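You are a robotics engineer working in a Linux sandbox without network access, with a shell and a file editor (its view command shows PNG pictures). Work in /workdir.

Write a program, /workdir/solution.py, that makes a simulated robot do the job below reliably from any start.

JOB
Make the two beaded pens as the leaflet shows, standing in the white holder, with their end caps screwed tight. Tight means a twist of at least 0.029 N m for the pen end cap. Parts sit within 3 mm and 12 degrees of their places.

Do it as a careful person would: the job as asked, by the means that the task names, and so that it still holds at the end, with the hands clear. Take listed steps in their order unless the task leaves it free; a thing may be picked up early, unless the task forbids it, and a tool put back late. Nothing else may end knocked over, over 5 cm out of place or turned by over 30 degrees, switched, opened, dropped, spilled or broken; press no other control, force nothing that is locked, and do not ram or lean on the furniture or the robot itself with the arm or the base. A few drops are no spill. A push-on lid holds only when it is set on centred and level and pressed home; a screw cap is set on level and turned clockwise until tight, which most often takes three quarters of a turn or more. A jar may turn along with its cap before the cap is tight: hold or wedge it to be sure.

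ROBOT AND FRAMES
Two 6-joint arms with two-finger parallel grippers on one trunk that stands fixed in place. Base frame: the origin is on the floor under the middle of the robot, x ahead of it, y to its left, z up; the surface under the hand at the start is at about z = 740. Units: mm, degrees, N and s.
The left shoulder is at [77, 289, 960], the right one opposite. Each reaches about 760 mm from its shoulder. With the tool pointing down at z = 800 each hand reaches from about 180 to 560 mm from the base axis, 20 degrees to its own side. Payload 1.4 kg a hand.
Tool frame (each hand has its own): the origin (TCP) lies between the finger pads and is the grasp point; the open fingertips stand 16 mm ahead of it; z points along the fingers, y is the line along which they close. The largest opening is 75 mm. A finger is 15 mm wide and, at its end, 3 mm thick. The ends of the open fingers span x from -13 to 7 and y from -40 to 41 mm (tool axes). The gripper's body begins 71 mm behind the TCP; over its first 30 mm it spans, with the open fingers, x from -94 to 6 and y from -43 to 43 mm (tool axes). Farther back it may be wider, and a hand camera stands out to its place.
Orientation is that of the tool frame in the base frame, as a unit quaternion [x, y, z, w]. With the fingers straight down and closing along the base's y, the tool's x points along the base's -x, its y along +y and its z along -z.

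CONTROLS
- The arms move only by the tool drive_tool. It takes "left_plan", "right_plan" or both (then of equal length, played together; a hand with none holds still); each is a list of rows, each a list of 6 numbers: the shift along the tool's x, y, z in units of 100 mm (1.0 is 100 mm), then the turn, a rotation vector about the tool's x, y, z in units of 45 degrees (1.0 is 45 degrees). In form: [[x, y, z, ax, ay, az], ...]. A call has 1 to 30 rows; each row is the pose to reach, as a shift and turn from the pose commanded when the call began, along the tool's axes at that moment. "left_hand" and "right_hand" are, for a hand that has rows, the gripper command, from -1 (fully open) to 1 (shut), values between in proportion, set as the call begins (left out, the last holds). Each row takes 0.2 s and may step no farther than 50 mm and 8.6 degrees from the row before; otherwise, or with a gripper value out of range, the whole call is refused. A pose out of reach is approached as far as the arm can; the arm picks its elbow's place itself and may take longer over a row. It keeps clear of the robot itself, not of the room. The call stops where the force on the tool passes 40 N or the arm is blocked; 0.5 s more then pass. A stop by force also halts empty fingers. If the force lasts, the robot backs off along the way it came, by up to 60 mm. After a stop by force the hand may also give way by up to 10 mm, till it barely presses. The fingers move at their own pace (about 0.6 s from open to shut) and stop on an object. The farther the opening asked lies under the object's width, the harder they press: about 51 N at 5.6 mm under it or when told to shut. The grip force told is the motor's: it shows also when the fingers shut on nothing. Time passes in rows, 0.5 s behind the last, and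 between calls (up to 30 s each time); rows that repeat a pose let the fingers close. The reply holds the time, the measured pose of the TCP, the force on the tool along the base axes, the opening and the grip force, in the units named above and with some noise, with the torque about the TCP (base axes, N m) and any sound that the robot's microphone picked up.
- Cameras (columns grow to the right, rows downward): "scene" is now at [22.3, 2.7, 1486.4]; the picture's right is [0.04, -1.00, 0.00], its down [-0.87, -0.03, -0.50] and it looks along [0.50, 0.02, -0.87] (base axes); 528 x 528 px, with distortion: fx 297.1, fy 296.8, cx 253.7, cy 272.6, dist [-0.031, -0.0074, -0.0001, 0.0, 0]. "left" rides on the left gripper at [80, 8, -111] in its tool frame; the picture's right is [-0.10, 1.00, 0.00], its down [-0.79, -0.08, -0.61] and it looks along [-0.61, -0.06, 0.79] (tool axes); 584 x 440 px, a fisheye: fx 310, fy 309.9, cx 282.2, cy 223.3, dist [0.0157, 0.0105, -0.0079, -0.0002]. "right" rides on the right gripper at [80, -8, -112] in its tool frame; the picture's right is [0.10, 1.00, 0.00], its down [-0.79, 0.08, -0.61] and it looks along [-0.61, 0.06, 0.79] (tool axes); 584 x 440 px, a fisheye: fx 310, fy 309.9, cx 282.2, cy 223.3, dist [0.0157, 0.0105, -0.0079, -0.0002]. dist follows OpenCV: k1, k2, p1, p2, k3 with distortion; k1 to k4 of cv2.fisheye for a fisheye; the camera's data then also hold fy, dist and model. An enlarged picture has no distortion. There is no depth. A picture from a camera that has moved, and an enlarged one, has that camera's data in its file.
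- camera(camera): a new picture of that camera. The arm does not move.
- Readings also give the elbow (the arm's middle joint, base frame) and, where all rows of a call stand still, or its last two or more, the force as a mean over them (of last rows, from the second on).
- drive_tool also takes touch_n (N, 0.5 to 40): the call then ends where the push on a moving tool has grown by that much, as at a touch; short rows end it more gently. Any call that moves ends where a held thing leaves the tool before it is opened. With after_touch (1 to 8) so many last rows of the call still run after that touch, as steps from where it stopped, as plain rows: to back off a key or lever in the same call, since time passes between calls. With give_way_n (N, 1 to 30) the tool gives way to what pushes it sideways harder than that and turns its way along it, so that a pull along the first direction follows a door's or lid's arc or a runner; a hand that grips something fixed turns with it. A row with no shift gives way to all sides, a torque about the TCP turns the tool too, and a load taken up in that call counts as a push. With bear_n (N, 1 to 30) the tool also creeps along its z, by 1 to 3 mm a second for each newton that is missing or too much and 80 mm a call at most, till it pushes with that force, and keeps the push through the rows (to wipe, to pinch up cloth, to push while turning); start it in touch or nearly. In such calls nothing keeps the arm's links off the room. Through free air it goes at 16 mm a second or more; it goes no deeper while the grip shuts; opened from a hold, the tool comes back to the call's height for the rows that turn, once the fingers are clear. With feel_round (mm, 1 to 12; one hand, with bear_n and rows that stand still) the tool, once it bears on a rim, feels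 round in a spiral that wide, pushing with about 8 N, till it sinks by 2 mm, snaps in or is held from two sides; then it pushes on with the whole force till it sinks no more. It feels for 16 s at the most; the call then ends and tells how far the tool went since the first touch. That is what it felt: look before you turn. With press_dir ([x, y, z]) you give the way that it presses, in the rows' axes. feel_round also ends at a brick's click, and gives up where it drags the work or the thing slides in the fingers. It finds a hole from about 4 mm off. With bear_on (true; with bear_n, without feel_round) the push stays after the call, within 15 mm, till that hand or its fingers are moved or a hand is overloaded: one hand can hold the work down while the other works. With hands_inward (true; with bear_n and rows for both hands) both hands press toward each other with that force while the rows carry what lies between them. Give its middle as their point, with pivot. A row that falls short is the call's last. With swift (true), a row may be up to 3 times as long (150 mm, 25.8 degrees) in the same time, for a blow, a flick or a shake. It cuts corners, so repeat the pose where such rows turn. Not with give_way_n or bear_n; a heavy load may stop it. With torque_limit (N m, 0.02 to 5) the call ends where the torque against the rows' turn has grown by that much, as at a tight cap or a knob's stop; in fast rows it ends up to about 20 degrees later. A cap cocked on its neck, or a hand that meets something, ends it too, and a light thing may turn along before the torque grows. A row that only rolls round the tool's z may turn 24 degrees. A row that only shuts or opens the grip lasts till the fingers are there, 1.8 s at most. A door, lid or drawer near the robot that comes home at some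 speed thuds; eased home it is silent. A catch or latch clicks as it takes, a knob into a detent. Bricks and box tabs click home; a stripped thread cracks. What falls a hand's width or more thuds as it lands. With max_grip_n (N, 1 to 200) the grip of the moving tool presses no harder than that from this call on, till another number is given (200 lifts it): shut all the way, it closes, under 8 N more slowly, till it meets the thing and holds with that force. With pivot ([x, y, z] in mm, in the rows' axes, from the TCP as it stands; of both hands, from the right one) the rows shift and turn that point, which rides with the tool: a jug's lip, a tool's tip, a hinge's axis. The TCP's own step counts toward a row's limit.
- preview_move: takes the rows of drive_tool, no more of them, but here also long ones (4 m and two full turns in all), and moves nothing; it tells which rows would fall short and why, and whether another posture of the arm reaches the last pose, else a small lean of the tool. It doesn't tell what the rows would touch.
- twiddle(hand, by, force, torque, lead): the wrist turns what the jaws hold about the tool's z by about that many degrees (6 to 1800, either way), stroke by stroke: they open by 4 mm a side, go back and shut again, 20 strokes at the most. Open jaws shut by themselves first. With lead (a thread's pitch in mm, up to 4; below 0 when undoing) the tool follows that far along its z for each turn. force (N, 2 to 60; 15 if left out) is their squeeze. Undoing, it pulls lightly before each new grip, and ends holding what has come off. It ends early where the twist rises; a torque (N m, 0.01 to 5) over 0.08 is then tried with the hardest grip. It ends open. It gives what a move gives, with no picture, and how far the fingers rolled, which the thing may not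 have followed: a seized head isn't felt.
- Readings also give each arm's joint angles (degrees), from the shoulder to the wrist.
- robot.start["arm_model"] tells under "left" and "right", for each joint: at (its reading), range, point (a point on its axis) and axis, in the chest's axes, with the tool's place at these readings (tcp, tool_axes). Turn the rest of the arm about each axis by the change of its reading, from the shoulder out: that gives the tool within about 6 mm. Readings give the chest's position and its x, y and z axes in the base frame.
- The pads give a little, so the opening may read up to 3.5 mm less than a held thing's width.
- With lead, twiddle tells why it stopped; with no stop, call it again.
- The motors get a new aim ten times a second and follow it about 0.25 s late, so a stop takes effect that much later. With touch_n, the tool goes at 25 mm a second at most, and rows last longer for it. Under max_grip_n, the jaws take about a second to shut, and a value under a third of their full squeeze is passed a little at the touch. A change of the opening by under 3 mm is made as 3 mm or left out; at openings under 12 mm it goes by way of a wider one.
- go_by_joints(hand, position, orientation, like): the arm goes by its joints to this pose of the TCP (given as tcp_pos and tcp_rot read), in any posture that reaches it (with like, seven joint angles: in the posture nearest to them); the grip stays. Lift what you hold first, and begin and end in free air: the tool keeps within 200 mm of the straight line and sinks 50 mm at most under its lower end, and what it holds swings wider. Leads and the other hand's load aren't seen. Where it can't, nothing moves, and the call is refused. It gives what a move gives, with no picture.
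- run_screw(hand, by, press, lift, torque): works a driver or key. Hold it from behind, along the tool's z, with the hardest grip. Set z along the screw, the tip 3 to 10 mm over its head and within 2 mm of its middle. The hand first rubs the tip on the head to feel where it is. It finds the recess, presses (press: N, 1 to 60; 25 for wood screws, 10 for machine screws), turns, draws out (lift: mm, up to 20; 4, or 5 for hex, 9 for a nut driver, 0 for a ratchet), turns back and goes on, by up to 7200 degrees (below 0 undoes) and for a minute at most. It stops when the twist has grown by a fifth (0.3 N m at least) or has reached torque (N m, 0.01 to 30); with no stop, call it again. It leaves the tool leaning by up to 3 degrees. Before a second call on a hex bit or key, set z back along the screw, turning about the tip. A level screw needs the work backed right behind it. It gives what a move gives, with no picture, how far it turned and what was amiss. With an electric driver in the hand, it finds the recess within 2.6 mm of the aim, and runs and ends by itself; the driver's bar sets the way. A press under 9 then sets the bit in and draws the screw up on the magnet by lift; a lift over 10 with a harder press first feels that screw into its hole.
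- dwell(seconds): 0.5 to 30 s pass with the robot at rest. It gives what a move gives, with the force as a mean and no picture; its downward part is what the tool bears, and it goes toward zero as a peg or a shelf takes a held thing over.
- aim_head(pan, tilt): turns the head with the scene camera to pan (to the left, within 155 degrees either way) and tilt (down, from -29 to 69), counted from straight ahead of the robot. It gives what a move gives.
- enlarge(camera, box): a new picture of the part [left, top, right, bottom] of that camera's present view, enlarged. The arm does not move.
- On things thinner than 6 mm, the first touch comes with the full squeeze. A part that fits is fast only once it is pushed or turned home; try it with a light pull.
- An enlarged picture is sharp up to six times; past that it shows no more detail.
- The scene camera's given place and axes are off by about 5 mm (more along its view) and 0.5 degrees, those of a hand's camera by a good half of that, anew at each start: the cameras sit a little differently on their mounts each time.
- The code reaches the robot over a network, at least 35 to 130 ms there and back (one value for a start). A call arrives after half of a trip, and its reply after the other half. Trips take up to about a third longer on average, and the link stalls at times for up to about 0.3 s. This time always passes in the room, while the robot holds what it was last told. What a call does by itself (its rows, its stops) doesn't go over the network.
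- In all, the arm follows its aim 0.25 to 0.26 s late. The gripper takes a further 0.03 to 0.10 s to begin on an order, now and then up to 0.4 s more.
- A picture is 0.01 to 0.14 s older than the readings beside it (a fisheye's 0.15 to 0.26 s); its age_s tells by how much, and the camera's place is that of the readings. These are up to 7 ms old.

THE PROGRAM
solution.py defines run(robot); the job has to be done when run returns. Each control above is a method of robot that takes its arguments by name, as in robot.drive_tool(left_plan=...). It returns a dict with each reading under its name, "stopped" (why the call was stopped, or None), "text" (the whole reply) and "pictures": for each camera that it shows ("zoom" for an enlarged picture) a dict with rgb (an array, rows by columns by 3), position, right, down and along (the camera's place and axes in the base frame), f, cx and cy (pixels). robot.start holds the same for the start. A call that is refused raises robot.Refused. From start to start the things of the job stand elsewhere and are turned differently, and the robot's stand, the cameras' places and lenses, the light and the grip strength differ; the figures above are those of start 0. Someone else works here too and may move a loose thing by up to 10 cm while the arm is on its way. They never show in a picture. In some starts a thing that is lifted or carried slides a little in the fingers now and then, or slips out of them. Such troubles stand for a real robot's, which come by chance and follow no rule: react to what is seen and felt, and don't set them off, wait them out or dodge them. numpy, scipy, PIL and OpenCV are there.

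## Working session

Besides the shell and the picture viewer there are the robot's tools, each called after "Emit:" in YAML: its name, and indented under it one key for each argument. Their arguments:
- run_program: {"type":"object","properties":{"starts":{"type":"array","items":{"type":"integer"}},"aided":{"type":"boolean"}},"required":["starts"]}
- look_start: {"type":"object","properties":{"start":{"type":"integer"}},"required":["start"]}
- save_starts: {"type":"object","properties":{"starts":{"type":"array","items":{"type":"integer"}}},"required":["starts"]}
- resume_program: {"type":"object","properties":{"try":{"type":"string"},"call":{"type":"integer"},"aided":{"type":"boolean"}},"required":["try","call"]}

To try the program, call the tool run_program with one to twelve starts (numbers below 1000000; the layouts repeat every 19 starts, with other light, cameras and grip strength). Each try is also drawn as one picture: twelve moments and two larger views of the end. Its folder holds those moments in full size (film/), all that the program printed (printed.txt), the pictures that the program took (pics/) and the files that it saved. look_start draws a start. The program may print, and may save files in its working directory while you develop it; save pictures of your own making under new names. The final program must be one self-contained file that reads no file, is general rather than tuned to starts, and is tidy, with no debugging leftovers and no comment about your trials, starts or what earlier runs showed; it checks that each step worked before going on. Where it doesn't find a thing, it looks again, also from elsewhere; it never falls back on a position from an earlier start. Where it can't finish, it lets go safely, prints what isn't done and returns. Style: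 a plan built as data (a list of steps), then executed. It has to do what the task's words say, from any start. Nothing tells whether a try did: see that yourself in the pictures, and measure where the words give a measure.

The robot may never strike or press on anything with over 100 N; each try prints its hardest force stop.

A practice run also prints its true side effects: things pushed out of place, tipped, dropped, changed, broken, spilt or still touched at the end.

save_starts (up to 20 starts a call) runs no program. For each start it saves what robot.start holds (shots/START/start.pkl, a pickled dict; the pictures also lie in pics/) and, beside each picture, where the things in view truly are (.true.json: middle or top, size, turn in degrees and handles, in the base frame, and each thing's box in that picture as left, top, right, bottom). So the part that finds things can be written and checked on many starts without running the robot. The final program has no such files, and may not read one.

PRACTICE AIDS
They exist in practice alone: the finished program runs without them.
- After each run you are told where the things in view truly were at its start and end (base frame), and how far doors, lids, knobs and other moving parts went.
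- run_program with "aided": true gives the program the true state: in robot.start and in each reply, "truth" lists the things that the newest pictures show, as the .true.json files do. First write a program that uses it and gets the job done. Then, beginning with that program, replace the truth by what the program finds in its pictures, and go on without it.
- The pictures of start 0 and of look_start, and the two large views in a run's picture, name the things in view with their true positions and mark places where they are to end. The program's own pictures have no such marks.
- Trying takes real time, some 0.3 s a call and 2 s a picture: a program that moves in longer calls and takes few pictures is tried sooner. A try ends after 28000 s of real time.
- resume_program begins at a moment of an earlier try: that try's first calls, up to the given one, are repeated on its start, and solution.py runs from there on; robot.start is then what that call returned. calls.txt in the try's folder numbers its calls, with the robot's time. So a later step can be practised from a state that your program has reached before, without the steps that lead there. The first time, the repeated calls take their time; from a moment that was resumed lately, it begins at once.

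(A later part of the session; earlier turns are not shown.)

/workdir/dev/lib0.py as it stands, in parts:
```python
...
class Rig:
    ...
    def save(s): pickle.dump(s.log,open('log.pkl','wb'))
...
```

View /tmp/m20003.png

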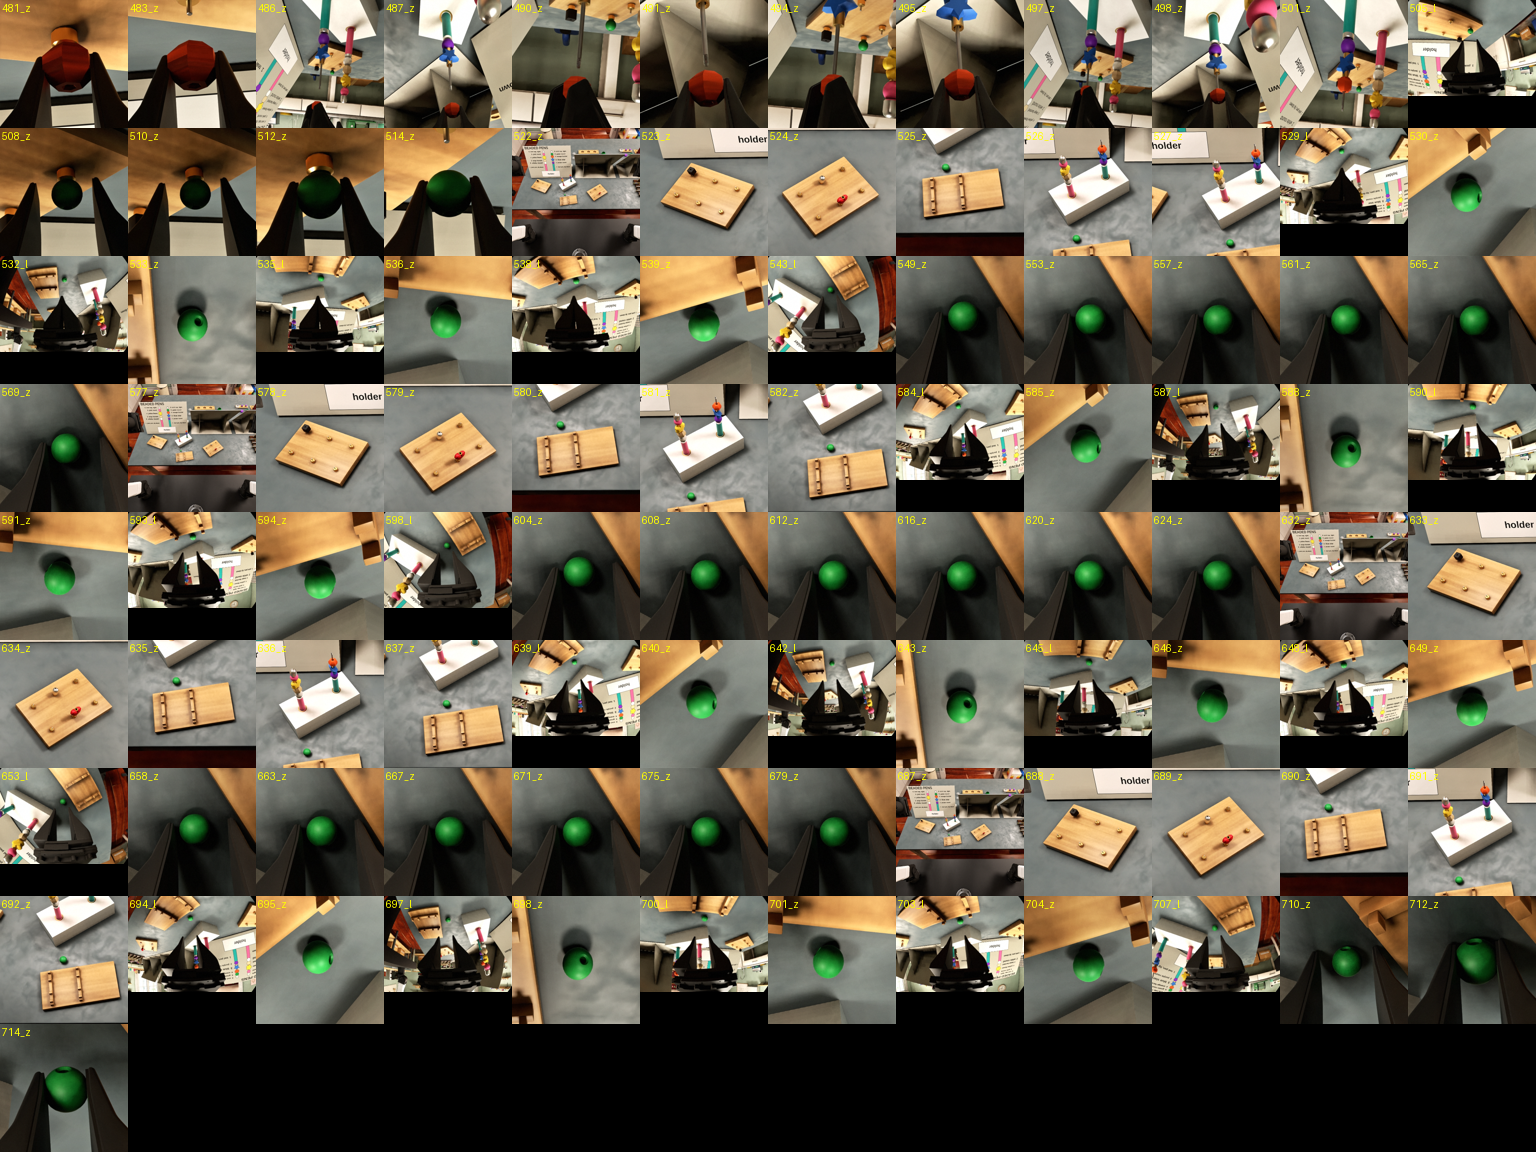

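```bash
cd /workdir; grep -nE "^class |^def |    def " solution.py | sed -n '95,200p'; 
```

```text
926:    def picture(self, camera, points=None, margin=10.0):
956:def tool_at(point, rot):
960:def backed(pose, by):
965:def bearing(hand, point):
969:def nearer_hand(point):
973:def at_meeting(hand, tilt):
977:def grip_on(world, name):
983:def strain(world, hand, *poses):
990:def hidden(world, hand, tool, bodies, points, margin):
996:def crowding(gap, wanted):
1001:def cheapest(options, further_cost, what=None):
1013:def vantage(world, hand, points, distance, slope, way=None, worker=None, subject=()):
1034:    def further_cost(pose):
1042:def pen_grasp(world, name, hole):
1050:        def at_rod(point, rot):
1053:        def fitness(tools):
1068:def relay_grasp(world, hand, name, hold):
1078:def approach_cost(world, name, spare):
1087:    def cost(hand, tool, width):
1099:def part_grasp(world, name, top):
1108:    def taking(hand, tilt):
1117:    def putting(hand, tilt):
1118:        def further_cost(tool):
1135:def takeable(world, name, top):
1142:def rescue_grasp(world, name):
1154:def free_place(world, hand, name, tool, top):
1171:    def further_cost(way):
1179:def screwing_postures(world, name, cap_name):
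1195:    def strokes(option):
1222:def from_above(view, camera_pose, image, height):
1228:def marks(world, name):
1243:def sweep(view, camera_pose, points, count=3, apart=60, near=None):
1246:    def plane(paint, height):
1263:def loose_marks(name):
1265:    def ring(radius, paint, weight):
1277:def loose_places(world, view, name):
1291:def bulk(name):
1296:def first_guesses(name, place, step):
1308:def refined(world, view, name, guesses):
1323:def trace_swing(world, view, name):
1336:def bore_evidence(world, view, middle):
1350:def bore_axis(evidence):
1357:def backdrop(world):
1367:class Finder(Rig):
1370:    def __init__(self, robot):
1378:    def along(self, name, *heights):
1381:    def park(self, hand):
1385:    def look(self, camera, names, points=None, margin=10.0, least=FOUND):
1390:    def see(self, camera, names, points=None, margin=10.0):
1397:    def find(self, name, view, known):
1411:    def find_furniture(self):
1428:    def survey(self, hand, *names):
1436:    def inspect(self, name):
1449:    def examine(self, name, place):
1470:    def retrieve(self, name):
1476:        def promise(score, pose):
1500:class Maker(Finder):
1503:    def __init__(self, robot):
1509:    def hole(self, name):
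1516:    def land(self, name, base):
1525:    def close_in(self, hand, name, spot, rot, margin):
1536:    def seize(self, hand, name, width, force):
1542:    def set_down(self, hand, name, tool):
1555:    def upright(self, hand, name, foot):
1563:    def lean(self, name):
1568:    def take_pen(self, name):
1585:    def pass_on(self, name, hold, width):
1599:    def hang(self, name):
1620:    def stand_pen(self, name):
1629:        def span(*heights):
1657:    def pick(self, hand, name, grasp, width):
1669:    def reposition(self, name, top):
1680:    def take_part(self, name, pen_name):
1695:    def foot(self, name, pen_name):
1699:    def lift(self, pen_name):
1703:    def entered(self, name, pen_name):
1710:    def watch(self, name, pen_name, low=-20, high=20, arrived=False):
1718:        def fit_rod(view):
1740:    def bring(self, name, pen_name):
1756:    def guide(self, hand, name, pen_name, foot, within, **options):
1761:    def lower(self, hand, name, pen_name, foot, within, tries):
1767:    def enter(self, hand, name, pen_name):
1771:        def seen_on(low=-20, high=20):
1801:    def release(self, name, pen_name):
1810:    def thread(self, name, pen_name):
1831:    def tighten(self, name, pen_name):
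1838:        def miss():
1841:        def swing(to, lead, **options):
1885:    def disengage(self):
1898:    def suppose_fall(self, name, base):
1907:    def recover(self, name=None, base="holder", *_):
1922:    def withdraw(self):
1926:    def give_up(self):
1961:def carry_out(maker, step, troubles):
1976:def run(robot):
```

```bash
cd /workdir; sed -n '1546,1983p' solution.py
```

```text
            self.move(hand, shifted(world.pose(hand), 25 * UP), step=5)
            self.travel(hand, shifted(tool, 30 * UP))
        if not self.slipped(name):
            down = shifted(self.aim[hand], (tool[2, 3] - 3 - world.point(hand)[2]) * UP)
            self.play(hand, through([self.aim[hand], down], 4, 5) + [down], touch_n=6)
            self.grip(hand, world.opening[hand] + 12)
        world.lose(name, world.point(name, bulk(name)))
        self.move(hand, backed(world.pose(hand), 45), step=12)

    def upright(self, hand, name, foot):
        """The tool pose at which the held thing stands on a point, as upright as the arm's joints allow."""
        held = inverse(self.world.pose(hand)) @ self.world.pose(name)
        axis = self.put @ held[:3, 2]
        rots = [aligning(axis, axis + share * (UP - axis)) @ self.put for share in np.linspace(1, 0, 6)]
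        tools = [frame(foot - rot @ held[:3, 3], rot) for rot in rots]
        return max(tools, key=lambda tool: min(0, joint_margin(self.world, hand, [tool])))

    def lean(self, name):
        return np.degrees(np.arccos(min(1, self.world.pose(name)[2, 2])))

    # ------------------------------------------------------------ pens

    def take_pen(self, name):
        world = self.world
        if world.lost(name):
            self.retrieve(name)
        hand, hold, grasp, self.put = pen_grasp(world, name, world.point("holder", self.hole(name)))
        self.park(OTHER[hand])
        self.grip(hand, 22)
        self.travel(hand, backed(world.pose(name) @ grasp, 44))
        self.see(hand, [hand, world.things[name].parent or name])
        self.see(hand, [name], self.along(name, 20, 140), 30)
        self.close_in(hand, name, carry(grasp, GRASP), (world.pose(name) @ grasp)[:3, :3], 55)
        self.seize(hand, name, ROD_WIDTH, 200)
        self.taken = world.pose(hand)
        world.pinch(name, hand, hold)
        self.move(hand, shifted(world.pose(hand), 35 * UP), step=12)
        self.see(hand, [name], self.along(name, 40, 140))

    def pass_on(self, name, hold, width):
        """The other hand takes over a held pen at this height on it."""
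        world, giver = self.world, self.world.things[name].parent
        hand = OTHER[giver]
        tool = relay_grasp(world, hand, name, hold)
        self.grip(hand, width + 18)
        self.travel(hand, backed(tool, 45))
        self.see(hand, [hand, name])
        self.close_in(hand, name, hold * UP, tool[:3, :3], 55)
        self.seize(hand, name, width, 200)
        world.pinch(name, hand, hold)
        self.grip(giver, world.opening[giver] + 18)
        self.move(giver, backed(world.pose(giver), 45))

    def hang(self, name):
        """Turn a held pen upright in free air. If it has swung or slid in the fingers, pass it over and back."""
        world = self.world
        for _ in range(5):
            hand = world.things[name].parent
            self.park(OTHER[hand])
            self.travel(hand, at_meeting(hand, 70))
            if grip_on(world, name)[0] < BARREL_TOP:
                self.pass_on(name, 120, ROD_WIDTH)
                continue
            world.shake(name, 1.5, 3)
            if not self.look("scene", [name], self.along(name, 0, 120), 30, least=0.6)[0]:
                trace_swing(world, self.picture("scene", [MEETING], 150), name)
                self.see("scene", [name], self.along(name, 0, ROD_TOP), 30)
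            hold, tilt = grip_on(world, name)
            if hold < ROD_TOP - 10 and 55 < tilt < 96:
                return hand
            self.move(hand, at_meeting(hand, np.clip(tilt, 35, 80)))
            self.pass_on(name, np.clip(hold - 85, 22, 40), BARREL_WIDTH)
        raise Trouble("the %s does not stay put in the fingers" % name)

    def stand_pen(self, name):
        world = self.world
        if world.things[name].parent == "holder":
            return
        if world.things[name].parent not in SHOULDERS:
            self.take_pen(name)
        hand = self.hang(name)
        watcher, yaw = OTHER[hand], heading(self.put[:, 2])

        def span(*heights):
            return [world.point("holder", self.hole(name)) + z * UP for z in heights]

        self.travel(hand, self.upright(hand, name, span(20)[0]))
        self.travel(watcher, vantage(world, watcher, span(0, 40, 80), 260, 25, (yaw - 80, yaw + 80),
                                     subject=["holder"]))
        world.shake(name, 1.5, 2)
        self.see(watcher, ["holder"])
        self.look(hand, [name])
        for height in (10, 5, 5, 5, 5, 5, 5, 5):
            self.see(watcher, ["holder", name], span(-10, 130))
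            self.look(hand, [name], self.along(name, 40, 140))
            tip = world.point(name) - span(0)[0]
            if self.lean(name) > 2.5 or tip[2] > 13:
                self.move(hand, self.upright(hand, name, span(height)[0]), step=4)
            elif np.linalg.norm(tip[:2]) > 1.6:
                self.creep(hand, world.point(name), span(height)[0], np.eye(3), (1, 1, 3), tries=3)
            else:
                break
        if not self.creep(hand, world.point(name), span(-23)[0], np.eye(3), (2.5, 2.5, 3.5), step=9, tries=7):
            raise Trouble("the %s does not go into its hole" % name)
        self.grip(hand, 30)
        self.land(name, "holder")
        self.move(hand, backed(world.pose(hand), 45))
        self.see(watcher, ["holder", name], span(-10, 130))

    # ------------------------------------------------------------ beads and caps

    def pick(self, hand, name, grasp, width):
        """Shut the fingers on a part, with the tool at this pose in the part's axes."""
        world = self.world
        self.park(OTHER[hand])
        self.grip(hand, width + 12)
        self.travel(hand, shifted(backed(world.pose(name) @ grasp, 35), 10 * UP))
        self.see(hand, [hand, world.things[name].parent or name])
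        self.close_in(hand, name, carry(grasp, GRASP), (world.pose(name) @ grasp)[:3, :3], 30)
        self.seize(hand, name, width, 15)
        self.look(hand, [name], self.along(name, PARTS[name].hold), 20)
        self.taken = world.pose(hand)

    def reposition(self, name, top):
        """Move a loose part that lies awkwardly to a free place, and see how it lies there."""
        world = self.world
        hand, tool, width = rescue_grasp(world, name)
        place = free_place(world, hand, name, tool, top)
        self.pick(hand, name, inverse(world.pose(name)) @ tool, width)
        world.put(name, hand, inverse(world.pose(hand)) @ world.pose(name), NUDGE)
        self.set_down(hand, name, place)
        if not self.examine(name, frame(world.point(name, bulk(name)) * [1, 1, 0] + (TABLE + 7) * UP)):
            self.retrieve(name)

    def take_part(self, name, pen_name):
        world, part = self.world, PARTS[name]
        top, loose = world.point(pen_name, ROD_TOP * UP), world.lost(name)
        if loose:
            self.retrieve(name)
            if not takeable(world, name, top):
                self.reposition(name, top)
        hand, grasp, self.put = part_grasp(world, name, top)
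        self.pick(hand, name, grasp, part.across(grasp))
        world.pinch(name, hand, part.hold, part.faces)
        if loose and part.faces:
            world.loosen(name, (0.7, 0.7, 0.7, 4, 4, 4))
        self.move(hand, shifted(world.pose(hand), 25 * UP), step=5)
        self.look(hand, [name], self.along(name, part.hold), 20)

    def foot(self, name, pen_name):
        """Where a part's foot is from the rod's top."""
        return self.world.point(name) - self.world.point(pen_name, ROD_TOP * UP)

    def lift(self, pen_name):
        """How far a pen is raised from the floor of its hole."""
        return self.world.point(pen_name)[2] - self.world.point("holder", HOLE_FLOOR * UP)[2]

    def entered(self, name, pen_name):
        """Tells whether the rod's top is inside a part. A cap then clings to the thread and lifts the pen along."""
        foot = self.foot(name, pen_name)
        if name in CAPS:
            return (foot[2] < -3.3 or self.lift(pen_name) > 5) and np.linalg.norm(foot[:2]) < 4.5
        return foot[2] < -2 and np.linalg.norm(foot[:2]) < 2.5

    def watch(self, name, pen_name, low=-20, high=20, arrived=False):
        """Look with both hands' cameras at a held part and at the rod or, where that is hidden, its top bead.

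        The fingers show roughly where a part is that has just arrived, and stand in for one that they hide.
        """
        world, hand = self.world, self.world.things[name].parent
        span, marks = self.along(pen_name, ROD_TOP + low, ROD_TOP + high), [pen_name] + world.borne(pen_name)[-1:]

        def fit_rod(view):
            return any(world.fit(view, mark) for mark in marks)

        for margin in (10, 25, 45):
            side, near = (self.picture(camera, span, margin) for camera in (OTHER[hand], hand))
            if name in CAPS:
                world.fit(side, marks[-1])
            rod_seen = fit_rod(side)
            if arrived:
                world.fit(side, hand)
                world.loosen(hand, NUDGE)
            from_side = world.fit(side, name)
            fit_rod(near)
            from_near = world.fit(near, name)
            if not (from_side or arrived):
                world.fit(side, hand)
            if rod_seen and (from_side or from_near):
                return
            world.doubt(pen_name)
            world.doubt(name)
        raise Trouble("the %s is not to be seen at the rod" % name)

    def bring(self, name, pen_name):
        """Bring a part over the rod's top, with the other hand's camera watching from the side."""
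        world = self.world
        if world.things[name].parent not in SHOULDERS:
            self.take_part(name, pen_name)
        hand, yaw = world.things[name].parent, heading(self.put[:, 2])
        span = self.along(pen_name, *ROD_TOP + np.array([-40, -20, 0, 10]))
        self.travel(hand, self.upright(hand, name, span[2] + 16 * UP))
        self.travel(OTHER[hand], vantage(world, OTHER[hand], span, 225, 10, (yaw - 128, yaw + 128),
                                         (self.upright(hand, name, span[2]), world.opening[hand]),
                                         [pen_name, *world.borne(pen_name)]))
        world.loosen(pen_name, (0, 0, 0, 0.5, 0.5, 0))
        world.shake(name, 1.2, 1.5)
        self.watch(name, pen_name, -110, 30, arrived=True)
        return hand

    def guide(self, hand, name, pen_name, foot, within, **options):
        """Creep till a part's foot is at this place from the rod's top."""
        goal = self.world.point(pen_name, ROD_TOP * UP) + foot
        self.creep(hand, self.world.point(name), goal, np.eye(3), within, **options)

    def lower(self, hand, name, pen_name, foot, within, tries):
        """Guide a part down until its foot is at this place or lower."""
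        for _ in range(tries):
            if self.foot(name, pen_name)[2] > foot[2] + within[2]:
                self.guide(hand, name, pen_name, foot, within, tries=1, step=10)

    def enter(self, hand, name, pen_name):
        """Lower a part round the rod's top; where it catches on it, lift it and try a little aside."""
        world = self.world

        def seen_on(low=-20, high=20):
            if name in CAPS:
                world.loosen(pen_name, (0, 0, 4.5, 0, 0, 0))
            self.watch(name, pen_name, low, high)
            return self.entered(name, pen_name)

        for aside in [(0, 0)] * 2 + [0.8 * turn(z=yaw)[:2, 0] for yaw in range(0, 720, 144)]:
            for _ in range(3):
                if self.lean(name) > 4:
                    self.move(hand, self.upright(hand, name, world.point(pen_name, ROD_TOP * UP) + 8 * UP), step=3)
                self.guide(hand, name, pen_name, np.r_[aside, 4.5], (0.7, 0.7, 2.5))
                if seen_on():
                    return
                if (np.abs(self.foot(name, pen_name) - np.r_[aside, 4]) < (0.9, 0.9, 4)).all():
                    break
            above = self.aim[hand][:3, 3]
            for _ in range(2):
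                self.lower(hand, name, pen_name, np.r_[aside, -5.5], (1.3, 1.3, 2), 2)
                world.loosen(pen_name, SWAY)
                if seen_on(-35, 15):
                    return
                if self.foot(name, pen_name)[2] > -1:
                    break
            self.nudge(hand, above + 2 * UP - self.aim[hand][:3, 3])
            world.loosen(pen_name, SWAY)
            world.shake(name, 1, 3)
            if seen_on():
                return
        raise Trouble("the %s does not go over the rod" % name)

    def release(self, name, pen_name):
        """Let go of a part on the rod; a pen that it has lifted sinks back."""
        hand = self.world.things[name].parent
        self.grip(hand, self.world.opening[hand] + 19)
        self.land(name, pen_name)
        if self.lift(pen_name) > 2:
            self.land(pen_name, "holder")
        self.world.loosen(pen_name, SWAY)

    def thread(self, name, pen_name):
        """Put a bead on the rod, or the cap on its thread."""
        world = self.world
        if world.things[name].parent == pen_name:
            return
        hand = self.bring(name, pen_name)
        self.enter(hand, name, pen_name)
        depth, within = (6, 1.6) if name in CAPS else (14, 3)
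        self.lower(hand, name, pen_name, -(depth + self.lift(pen_name)) * UP, (2, 2, within), 3)
        if name not in CAPS:
            world.loosen(pen_name, SWAY)
            self.watch(name, pen_name, -110, 15)
            if not self.entered(name, pen_name) or self.foot(name, pen_name)[2] > -depth / 3:
                raise Trouble("the %s does not slide down the rod" % name)
        self.release(name, pen_name)
        heard = self.reply["text"]
        self.move(hand, backed(world.pose(hand), 50))
        if "thud" in heard + self.reply["text"]:
            raise Trouble("the %s fell beside the rod" % name)
        self.see(OTHER[hand], [pen_name, name], self.along(pen_name, 60, 160))

    def tighten(self, name, pen_name):
        """One hand holds the barrel; the other turns the cap stroke by stroke until it resists."""
        world, hold = self.world, CAP_HOLD - CAP_SEAT
        self.thread(name, pen_name)
        holder, rot, tilt, first, last = screwing_postures(world, pen_name, name)
        hand = OTHER[holder]

        def miss():
            return world.point(name, hold * UP) - world.point(hand, GRASP)

        def swing(to, lead, **options):
            """Turn the hand about the cap, with its command shifted by lead. Tells if it got through."""
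            start = to + wrap(heading(self.world.pose(hand)[:3, 2]) - to)
            poses = [shifted(world.reading_for(hand, tool_at(world.point(name, hold * UP), stance(yaw, tilt))), lead)
                     for yaw in np.linspace(start, to, int(abs(to - start) / 7) + 2)[1:]]
            return self.play(hand, through([self.aim[hand], *poses], 45, 8) + poses[-1:] * 2, **options)

        self.park(hand)
        self.grip(holder, 26)
        self.travel(holder, backed(tool_at(world.point(pen_name, BARREL_HOLD * UP), rot), 45))
        self.see(holder, [holder, "holder", pen_name])
        self.close_in(holder, pen_name, BARREL_HOLD * UP, rot, 65)
        self.seize(holder, pen_name, BARREL_WIDTH, 200)
        world.loosen(pen_name, (0, 0, 0, 1, 1, 0))
        self.grip(hand, STROKE_OPENING)
        self.travel(hand, backed(tool_at(world.point(name, (hold + 12) * UP), stance(first, tilt)), 22))
        self.see(hand, [hand, pen_name, name], self.along(pen_name, 60, 165))
        self.close_in(hand, name, hold * UP, stance(first, tilt), 25)
        forth = back = self.aim[hand][:3, 3] - world.read_pose[hand][:3, 3]
        swing(last, forth)
        forth = forth + miss()
        turned, stops = 0, 0
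        while stops < 3:
            if turned > 2600:
                raise Trouble("the %s does not come tight" % name)
            world.loosen(pen_name, (0, 0, 0, 0.5, 0.5, 0))
            swing(first, back)
            back = back + 0.7 * miss()
            self.see(hand, [name], self.along(name, -25, 12))
            self.creep(hand, world.point(hand, GRASP), world.point(name, hold * UP), stance(first, tilt),
                       (2, 1.3, 2), tries=4)
            self.seize(hand, name, 12, 200)
            through_it = swing(last, forth - 2 * UP, torque_limit=0.08 if turned < 1700 else 0.05)
            stops = 0 if through_it else stops + 1
            turned += max(10, wrap(first - heading(world.pose(hand)[:3, 2])))
            self.grip(hand, STROKE_OPENING)
        self.move(hand, backed(shifted(world.pose(hand), 10 * UP), 22))
        self.grip(holder, 26)
        self.move(holder, backed(world.pose(holder), 45))
        world.loosen(pen_name, (0, 0, 0, 1, 1, 0))
        self.see(hand, [pen_name, name], self.along(pen_name, 100, 165))

    # ------------------------------------------------------------ getting clear

    def disengage(self):
        """Ease off, let go of what stands, and draw both hands out of the work."""
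        world = self.world
        for hand in SHOULDERS:
            self.play(hand, through([self.aim[hand], world.read_pose[hand]], 10, 5))
            self.aim[hand] = world.read_pose[hand]
        for hand in sorted(SHOULDERS, key=lambda hand: -world.point(hand)[2]):
            if world.borne(hand):
                self.play(hand, through([self.aim[hand], shifted(self.aim[hand], 40 * UP)], 6, 5))
            elif Room(world, hand).clearance([world.pose(hand)], world.opening[hand]) < 15:
                self.grip(hand, max(world.opening[hand], 26))
                self.play(hand, through([self.aim[hand], backed(self.aim[hand], 45)], 12, 5))

    def suppose_fall(self, name, base):
        """A thing has left the fingers: it fell on its base or its old place if it was over one, else it is lost."""
        world, foot = self.world, self.world.point(name)
        for enter in (lambda: self.land(name, base), lambda: world.seat(name)):
            enter()
            if np.linalg.norm((world.point(name) - foot)[:2]) < 10:
                return world.doubt(name)
        world.lose(name, foot)

    def recover(self, name=None, base="holder", *_):
        """After a trouble with a thing that is to go on a base: get clear, and see where everything is now."""
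        world, movable = self.world, name in SEATS
        world.setbacks += [world.pose(hand) for hand in SHOULDERS]
        if movable and world.things[name].parent in SHOULDERS:
            if self.slipped(name):
                self.suppose_fall(name, base)
            elif name in CAPS and self.entered(name, base):
                self.release(name, base)
        self.disengage()
        self.find_furniture()
        if movable and world.things[name].parent not in SHOULDERS:
            if not (world.things[name].parent and self.inspect(name)):
                world.lose(name, world.point(name))

    def withdraw(self):
        for hand in SHOULDERS:
            self.park(hand)

    def give_up(self):
        """Set down what a hand still holds, if possible where it was taken, and withdraw."""
        world = self.world
        self.disengage()
        for hand in SHOULDERS:
            for name in world.borne(hand):
                self.set_down(hand, name, self.taken)
        self.withdraw()


# ---------------------------------------------------------------- the job

PLAN = [
    ("find_furniture",),
    ("survey", "right", "right board", "holder"),
    ("survey", "left", "left board", "holder", "rest"),
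    ("stand_pen", "pink pen"),
    ("thread", "white round", "pink pen"),
    ("thread", "beige faceted", "pink pen"),
    ("thread", "yellow flower", "pink pen"),
    ("thread", "pink round", "pink pen"),
    ("thread", "left cap", "pink pen"),
    ("tighten", "left cap", "pink pen"),
    ("stand_pen", "teal pen"),
    ("thread", "purple round", "teal pen"),
    ("thread", "blue star", "teal pen"),
    ("thread", "orange faceted", "teal pen"),
    ("thread", "green round", "teal pen"),
    ("thread", "right cap", "teal pen"),
    ("tighten", "right cap", "teal pen"),
    ("withdraw",),
]
ATTEMPTS = 6


def carry_out(maker, step, troubles):
    """Do a step of the plan, recovering from troubles. Tells whether it got done."""
    skill, *things = step
    maker.world.setbacks.clear()
    for attempt in range(ATTEMPTS):
        try:
            if attempt:
                maker.recover(*things)
            getattr(maker, skill)(*things)
            return True
        except troubles as trouble:
            print("%s: %s" % (" / ".join(step), trouble))
    return False


def run(robot):
    maker, troubles = Maker(robot), (Trouble, robot.Refused, np.linalg.LinAlgError)
    for done, step in enumerate(PLAN):
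        if not carry_out(maker, step, troubles):
            print("Not done:", "; ".join(" / ".join(left) for left in PLAN[done:]))
            carry_out(maker, ("give_up",), troubles)
            return
    print("Both pens are made.")
```

```bash
cd /workdir; sed -n '983,1178p' solution.py; grep -n "setbacks" solution.py; grep -n "^class Room" -A95 solution.py
```

```text
def strain(world, hand, *poses):
    """A cost for coming near the joints' limits, or near a pose in which the step at hand has gone wrong."""
    margin = joint_margin(world, hand, poses)
    apart = [untwist(inverse(setback) @ poses[0]) / np.repeat([80, 15], 3) for setback in world.setbacks]
    return np.inf if margin < 0 else max(0, 18 - margin) ** 2 / 8 + 12 * sum(np.exp(-gap @ gap) for gap in apart)


def hidden(world, hand, tool, bodies, points, margin):
    """The share of the points that these bodies hide from the hand's camera at a tool pose."""
    eye = carry(tool, world.things[hand + " camera"].seat[:3, 3])
    return np.any([solid.covers(eye, np.array(points), margin) for solid in bodies], axis=0).mean()


def crowding(gap, wanted):
    """A cost for coming nearer to something than wanted."""
    return 100 * max(0, 1 - gap / wanted) ** 2 + 1000 * (gap < 0)


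def cheapest(options, further_cost, what=None):
    """From (cost, option) pairs, the one that costs least with its further cost; what, if named, must be had."""
    best = (900, None)
    for cost, option in sorted(options, key=lambda pair: pair[0]):
        if cost >= best[0]:
            break
        best = min(best, (cost + further_cost(option), option), key=lambda pair: pair[0])
    if what and best[1] is None:
        raise Trouble("no posture for " + what)
    return best


def vantage(world, hand, points, distance, slope, way=None, worker=None, subject=()):
    """A tool pose from which the hand's camera sees the points well.

    It looks down by about slope; way holds the headings it should rather look along; worker is the
    other hand's pose and opening at that time; subject names things that don't count as in the way.
    """
    middle, room = np.mean(points, axis=0), Room(world, hand, other=worker)
    mount = world.things[hand + " camera"].seat[:3, 3]
    screens = Room(world, hand, ignore=[n for n in world.things if n in subject or OTHER[hand] in world.lineage(n)])
    options = []
    for aside, tilt, scale, above in itertools.product(range(-90, 91, 10), range(0, 81, 10), (1, 1.2, 1.5, 1.9),
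                                                       (17, 27)):
        yaw = bearing(hand, middle) + aside
        rot = stance(yaw, tilt)
        eye = middle - distance * scale * rot @ turn(y=-above) @ UP
        pose = frame(eye - rot @ mount, rot)
        off = np.abs(wrap(yaw - np.array(way))).min() if way else aside / 3
        cost = (off / 9) ** 2 + ((90 - tilt - above - slope) / 9) ** 2 + 25 * (scale - 1) + (above > 20)
        if cost < 80:
            options.append((cost + strain(world, hand, pose), pose))

    def further_cost(pose):
        sight = np.linspace(carry(pose, mount), middle, 20)
        return (crowding(room.clearance([pose], 75), 25) + 150 * hidden(world, hand, pose, screens.bodies, points, 6)
                + crowding((cdist(sight, room.other[:, :3]) - room.other[:, 3]).min(), 20))

    return cheapest(options, further_cost, "a look")[1]


def pen_grasp(world, name, hole):
    """How to take a lying pen by its rod: the hand, the place, the tool's pose in the pen's axes and its
    orientation over the hole."""
    pose, options = world.pose(name), []
    axis, depth = pose[:3, 2], 2 if world.things[name].parent else 0
    slope = aligning(axis * [1, 1, 0], axis)
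    rooms = {hand: Room(world, hand, ignore=[name, OTHER[hand]]) for hand in SHOULDERS}
    for hand, hold, back in itertools.product(SHOULDERS, (120, 102, 91, 136), (0, 10, 20, 30)):
        def at_rod(point, rot):
            return backed(tool_at(point + hold * UP, rot), -depth)

        def fitness(tools):
            cost = strain(world, hand, *tools)
            return cost if cost > 60 else cost + crowding(rooms[hand].clearance(tools, 22) + 2, 10)

        grasps = {lean: at_rod(0, pose[:3, :3].T @ turn(*axis * lean) @ slope @ stance(heading(axis), -back))
                  for lean in range(-42, 43, 7)}
        cost, grasp = cheapest([((lean / 12) ** 2, grasp) for lean, grasp in grasps.items()],
                               lambda grasp: fitness([pose @ grasp, backed(pose @ grasp, 40)]))
        more, put = cheapest([((aside / 12) ** 2, stance(bearing(hand, hole) + aside, 90 - back))
                              for aside in range(-30, 31, 10)],
                             lambda rot: fitness([at_rod(hole + height * UP, rot) for height in (20, -25)]))
        options.append((cost + more + ((back - 20) / 5) ** 2 + (hold - 116) ** 2 / 50, (hand, hold, grasp, put)))
    return cheapest(options, lambda option: 0, "the " + name)[1]


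def relay_grasp(world, hand, name, hold):
    """The tool pose in which a hand takes over a pen from the other one, at this height on it."""
    room, lean = Room(world, hand, ignore=[name]), aligning(UP, world.pose(name)[:3, 2])
    tools = [(tilt - 70, tool_at(world.point(name, hold * UP), lean @ stance(yaw, tilt)))
             for yaw in range(0, 360, 10) for tilt in (70, 80)]
    return cheapest([(cost + strain(world, hand, tool, backed(tool, 45)), tool) for cost, tool in tools],
                    lambda tool: crowding(room.clearance([tool, backed(tool, 45)], 30), 30),
                    "taking over the " + name)[1]


def approach_cost(world, name, spare):
    """For a hand, a tool pose and a width between the pads: a cost for being cramped or blind in taking a part.

    The fingers may graze what a loose part rests on, but have to pass all else with a gap to spare.
    """
    point = world.point(name, PARTS[name].hold * UP)
    rooms = {hand: Room(world, hand, ignore=[name, OTHER[hand]]) for hand in SHOULDERS}
    screens = Room(world, "left", ignore=[name] + [n for n in world.things if world.point(n)[2] > point[2] + 10]).bodies

    def cost(hand, tool, width):
        if world.things[name].parent:
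            gap = rooms[hand].clearance([tool, backed(tool, 30)], width + 12)
        else:
            way = [backed(shifted(tool, 2 * UP), back) for back in (0, 6, 14, 30)]
            gap = min(rooms[hand].clearance(poses, width + more)
                      for poses, more in ((way, 12), (way[:1], 6), (way[:1], 0))) - spare
        return crowding(gap, 4) + 20 * hidden(world, hand, tool, screens, point + np.outer((-5, 5), UP), 3)

    return cost


def part_grasp(world, name, top):
    """How to take a part: the hand, the tool's pose in the part's axes, and its orientation over the rod's top."""
    part, pose = PARTS[name], world.pose(name)
    point, loose = carry(pose, part.hold * UP), world.things[name].parent is None
    lying = pose[2, 2] < 0.9
    yaws = np.arange(0, 360, 90 if lying and part.faces == 2 else 360 / part.faces if part.faces and not lying else 10)
    rooms = {hand: Room(world, hand, ignore=[name, OTHER[hand]]) for hand in SHOULDERS}
    approach = approach_cost(world, name, 1)

    def taking(hand, tilt):
        options = []
        for yaw in yaws:
            grasp = backed(tool_at(part.hold * UP, stance(yaw, tilt)), 1.5 * loose)
            tool = pose @ grasp
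            options.append(((wrap(heading(tool[:, 1]) - 90 - bearing(hand, point)) / 30) ** 2
                            + strain(world, hand, tool, shifted(tool, 25 * UP)), grasp))
        return cheapest(options, lambda grasp: approach(hand, pose @ grasp, part.across(grasp)))

    def putting(hand, tilt):
        def further_cost(tool):
            others = [solid for solid in rooms[hand].bodies if np.linalg.norm((solid.middle - top)[:2]) > 20]
            return (crowding(rooms[hand].clearance([shifted(tool, 10 * UP), backed(tool, 50)], part.width + 12), 9)
                    + 30 * hidden(world, hand, tool, others, top + np.outer((-30, -15, 0, 15), UP), 3))

        tools = {aside: tool_at(top + part.hold * UP, stance(bearing(hand, top) + aside, tilt))
                 for aside in range(-40, 41, 10)}
        return cheapest([(((aside - ACROSS[hand]) / 20) ** 2
                          + strain(world, hand, shifted(tool, 20 * UP), shifted(tool, -20 * UP)), tool)
                         for aside, tool in tools.items()], further_cost)

    hand, tilt = cheapest([(((tilt - 33) / 7) ** 2 + 40 * (hand != nearer_hand(point)), (hand, tilt))
                           for hand in SHOULDERS for tilt in [*range(24, 58, 3), 63, 70, 77, 84]],
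                          lambda option: taking(*option)[0] + putting(*option)[0], "the " + name)[1]
    return hand, taking(hand, tilt)[1], putting(hand, tilt)[1][:3, :3]


def takeable(world, name, top):
    try:
        return bool(part_grasp(world, name, top))
    except Trouble:
        return False


def rescue_grasp(world, name):
    """How to take a loose part in any way: the hand, the tool's pose and the width between the pads."""
    points = np.vstack([solid.points for solid in world.bodies([name], None)])
    approach, options = approach_cost(world, name, -1), []
    for hand, yaw, tilt in itertools.product(SHOULDERS, range(0, 360, 10), range(-20, 41, 15)):
        tool = backed(tool_at(world.point(name, bulk(name)), stance(yaw, tilt)), 1.5)
        width = np.ptp(points @ tool[:3, 1])
        cost = 5 * width + (tilt / 15) ** 2 + strain(world, hand, tool, shifted(tool, 30 * UP))
        options.append((cost, (hand, tool, width)))
    return cheapest(options, lambda option: approach(*option), "the " + name)[1]


def free_place(world, hand, name, tool, top):
    """A tool pose that sets a part, taken in this one, down amid the furniture so that it can be taken for the rod."""
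    room, trial = Room(world, hand, ignore=[name, OTHER[hand]]), copy.deepcopy(world)
    area = Solid(np.vstack([world.bodies([other], None)[1].points for other in FURNITURE]))
    spots = np.pad(CELLS[::8, ::8].reshape(-1, 2), ((0, 0), (0, 1)), constant_values=TABLE + 0.1)
    spots = spots[area.distance(spots) < 15]
    free = np.min([solid.distance(spots) for solid in room.bodies], axis=0)
    bottom = min(solid.points[:, 2].min() for solid in world.bodies([name], None))
    base, axis = np.r_[world.point(name, bulk(name))[:2], bottom], world.pose(name)[:3, 2]
    options = []
    for spot, gap in zip(spots[free > 20], free[free > 20]):
        ways = [(spin, swivel(spot, spin * UP) @ frame(spot - base)) for spin in range(0, 360, 15)]
        askew = heading(axis) - bearing(nearer_hand(spot), spot)
        options.append(min(((wrap(askew + spin) * np.hypot(*axis[:2]) / 25) ** 2
                            + spot[0] / 8 - min(gap, 45) + strain(world, hand, way @ tool), spin, way)
                           for spin, way in ways)[::2])

    def further_cost(way):
        trial.put(name, None, way @ world.pose(name), NUDGE)
        gap = room.clearance([shifted(way @ tool, 10 * UP), backed(way @ tool, 45)], 35)
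        return 0 if gap > 6 and takeable(trial, name, top) else np.inf

    return cheapest(options, further_cost, "setting down the " + name)[1] @ tool


511:        self.setbacks = []  # tool poses in which the step at hand has gone wrong
986:    apart = [untwist(inverse(setback) @ poses[0]) / np.repeat([80, 15], 3) for setback in world.setbacks]
1910:        world.setbacks += [world.pose(hand) for hand in SHOULDERS]
1964:    maker.world.setbacks.clear()
789:class Room:
790-    """What one arm has to keep clear of, as things stand now."""
791-
792-    def __init__(self, world, hand, ignore=(), other=None):
793-        """other: the other hand's pose and opening, if they are to be different; if ignored, it is parked."""
794-        self.world, self.hand, mate = world, hand, OTHER[hand]
795-        pose, opening = other or ((parked(mate), 75) if mate in ignore else (world.pose(mate), world.opening[mate]))
796-        self.other = arm_balls(world, mate, pose, opening)
797-        self.other = self.other[self.other[:, 3] > 0]
798-        self.mate = [solid.placed(pose) for solid in fingers(round(opening))]
799-        self.load, self.bodies = np.zeros((0, 3)), [TRUNK]
800-        for name, thing in world.things.items():
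801-            if name in ignore or not thing.solids:
802-                continue
803-            if hand in world.lineage(name):
804-                place = inverse(world.pose(hand)) @ world.pose(name)
805-                for points in (carry(place, solid.points) for solid in thing.solids):
806-                    self.load = np.r_[self.load, points[::1 + len(points) // 12], np.linspace(points[0], points[-1], 7)]
807-            else:
808-                self.bodies += [solid.placed(place) for place in [world.pose(name)] for solid in thing.solids]
809-
810-    def clearance(self, poses, opening, enough=30.0):
811-        """The least gap at these tool poses. Bulky parts count as nearer than they are."""
812-        balls = np.vstack([np.r_[arm_balls(self.world, self.hand, pose, opening),
813-                                 np.pad(carry(pose, self.load), ((0, 0), (0, 1)))] for pose in poses])
814-        centres, radii = balls[:, :3], balls[:, 3] + 5 * (balls[:, 3] > 0)
815-        gap = min(enough, (centres[:, 2] - radii).min() - TABLE,
816-                  (cdist(centres, self.other[:, :3]) - radii[:, None] - 1.2 * self.other[:, 3]).min())
817-        for solid in self.bodies + self.mate:
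818-            near = np.linalg.norm(centres - solid.middle, axis=1) - radii < solid.radius + gap
819-            if near.any():
820-                gap = min(gap, (solid.distance(centres[near]) - radii[near]).min())
821-        return gap
822-
823-
824-class Rig:
825-    """The robot's controls, in terms of true poses."""
826-
827-    def __init__(self, robot):
828-        self.robot, self.world, self.reply = robot, World(robot.start), robot.start
829-        self.lenses = {camera: View(camera, picture) for camera, picture in robot.start["pictures"].items()}
830-        self.aim = dict(self.world.read_pose)  # the poses last commanded, as the arms would read them
831-
832-    def play(self, hand, poses, **options):
833-        """Drive through poses, given as the arm reads them. Tells if it got through without a stop."""
834-        world = self.world
835-        for first in range(0, len(poses), 24):
836-            back, batch = inverse(self.aim[hand]), poses[first:first + 24]
837-            rows = [untwist(back @ pose) / np.repeat([100, 45], 3) for pose in batch]
838-            self.reply = self.robot.drive_tool(**{hand + "_plan": np.array(rows).tolist()}, **options)
839-            world.take_readings(self.reply)
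840-            lag = untwist(inverse(batch[-1]) @ world.read_pose[hand]) / np.repeat([10, 4], 3)
841-            if self.reply["stopped"] or "out of reach" in self.reply["text"] and np.linalg.norm(lag) > 1:
842-                self.aim[hand] = world.read_pose[hand]
843-                return False
844-            self.aim[hand] = batch[-1]
845-        return True
846-
847-    def slipped(self, name):
848-        """Tells whether the fingers that should hold this thing are shut on nothing."""
849-        return self.world.opening[self.world.things[name].parent] < (4 if name in PARTS else EMPTY)
850-
851-    def drive(self, hand, poses, **options):
852-        """Play poses that have to be reached, with what the hand holds."""
853-        through_it = self.play(hand, poses, **options)
854-        for name in self.world.borne(hand):
855-            if self.slipped(name):
856-                raise Trouble("the %s slipped out" % name)
857-        if not through_it:
858-            raise Trouble("the %s arm was stopped" % hand)
859-        if np.linalg.norm(self.aim[hand][:3, 3] - self.world.read_pose[hand][:3, 3]) > 18:
860-            raise Trouble("the %s arm is held up" % hand)
861-
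862-    def move(self, hand, *targets, step=45, turn_step=7):
863-        """Go straight from target to target and come to rest."""
864-        stops = [self.aim[hand]] + [self.world.reading_for(hand, target) for target in targets]
865-        self.drive(hand, through(stops, step, turn_step, eased=True) + stops[-1:])
866-
867-    def nudge(self, hand, by, step=3):
868-        """Shift the command slowly."""
869-        end = shifted(self.aim[hand], by)
870-        self.drive(hand, through([self.aim[hand], end], step, 7) + [end])
871-
872-    def creep(self, hand, point, goal, axes, within, step=12, tries=5):
873-        """Bring a point that rides with the hand to the goal, within bounds along the axes. Tells if it got there.
874-
875-        The joints stick and every move scatters, so only what is clearly off is corrected.
876-        """
877-        local = carry(inverse(self.world.pose(hand)), point)
878-        for count in range(tries + 1):
879-            miss = (goal - self.world.point(hand, local)) @ axes
880-            if count == tries or (np.abs(miss) < within).all():
881-                return (np.abs(miss) < within).all()
882-            lead = self.aim[hand][:3, 3] - self.world.read_pose[hand][:3, 3]
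883-            by = axes @ np.clip(miss * (2 * np.abs(miss) > within), -step, step)
884-            self.nudge(hand, np.clip(lead + by, *LEAD) - lead)
```

```bash
cd /workdir/runs/039_start20010/pics; ls | grep scene.png | tr '\n' ' '; python3 - <<'E'
from PIL import Image, ImageDraw
import os
al=[n for n in sorted(os.listdir('.')) if n.endswith('.png')]
sc=[int(n[:3]) for n in al if 'scene' in n and int(n[:3])>100]
k=sc[0]
names=[n for n in al if 'zoom' in n and int(n[:3])<k][-26:]+[n for n in al if 'zoom' in n and int(n[:3])>k][5:19]
W=170; cols=8
rows=(len(names)+cols-1)//cols
im=Image.new('RGB',(cols*W,rows*W)); d=ImageDraw.Draw(im)
for i,n in enumerate(names):
    p=Image.open(n).convert('RGB'); p.thumbnail((W,W))
    im.paste(p,((i%cols)*W,(i//cols)*W)); d.text(((i%cols)*W+2,(i//cols)*W+2),n[:3],fill=(255,255,0))
im.save('/tmp/m20010.png')
E
cmp /workdir/solution.py /workdir/runs/039_start20010/solution.py && echo "solution identical to the one tried"
```

```text
000_scene.png 005_scene.png 267_scene.png solution identical to the one tried
```

View /tmp/m20010.png

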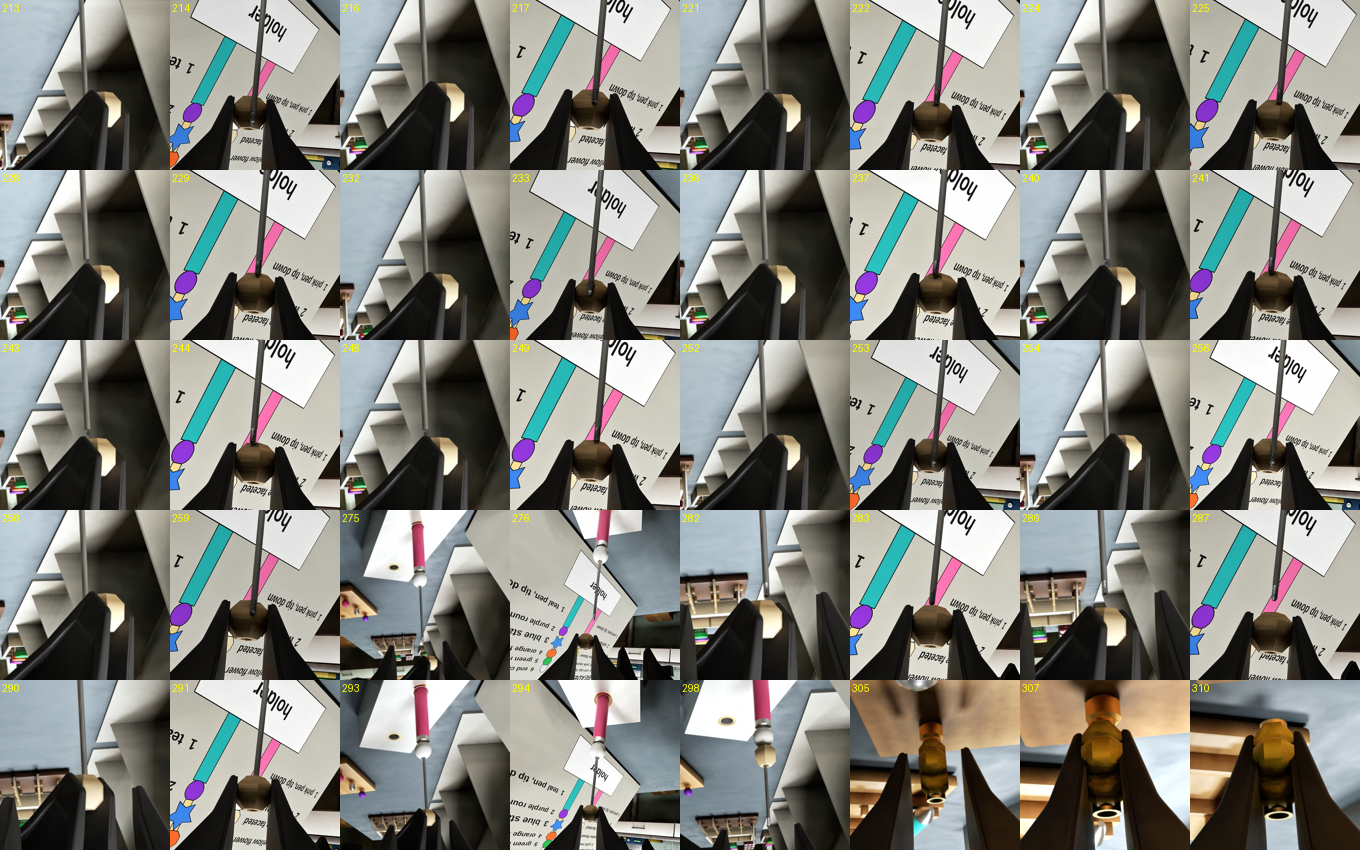

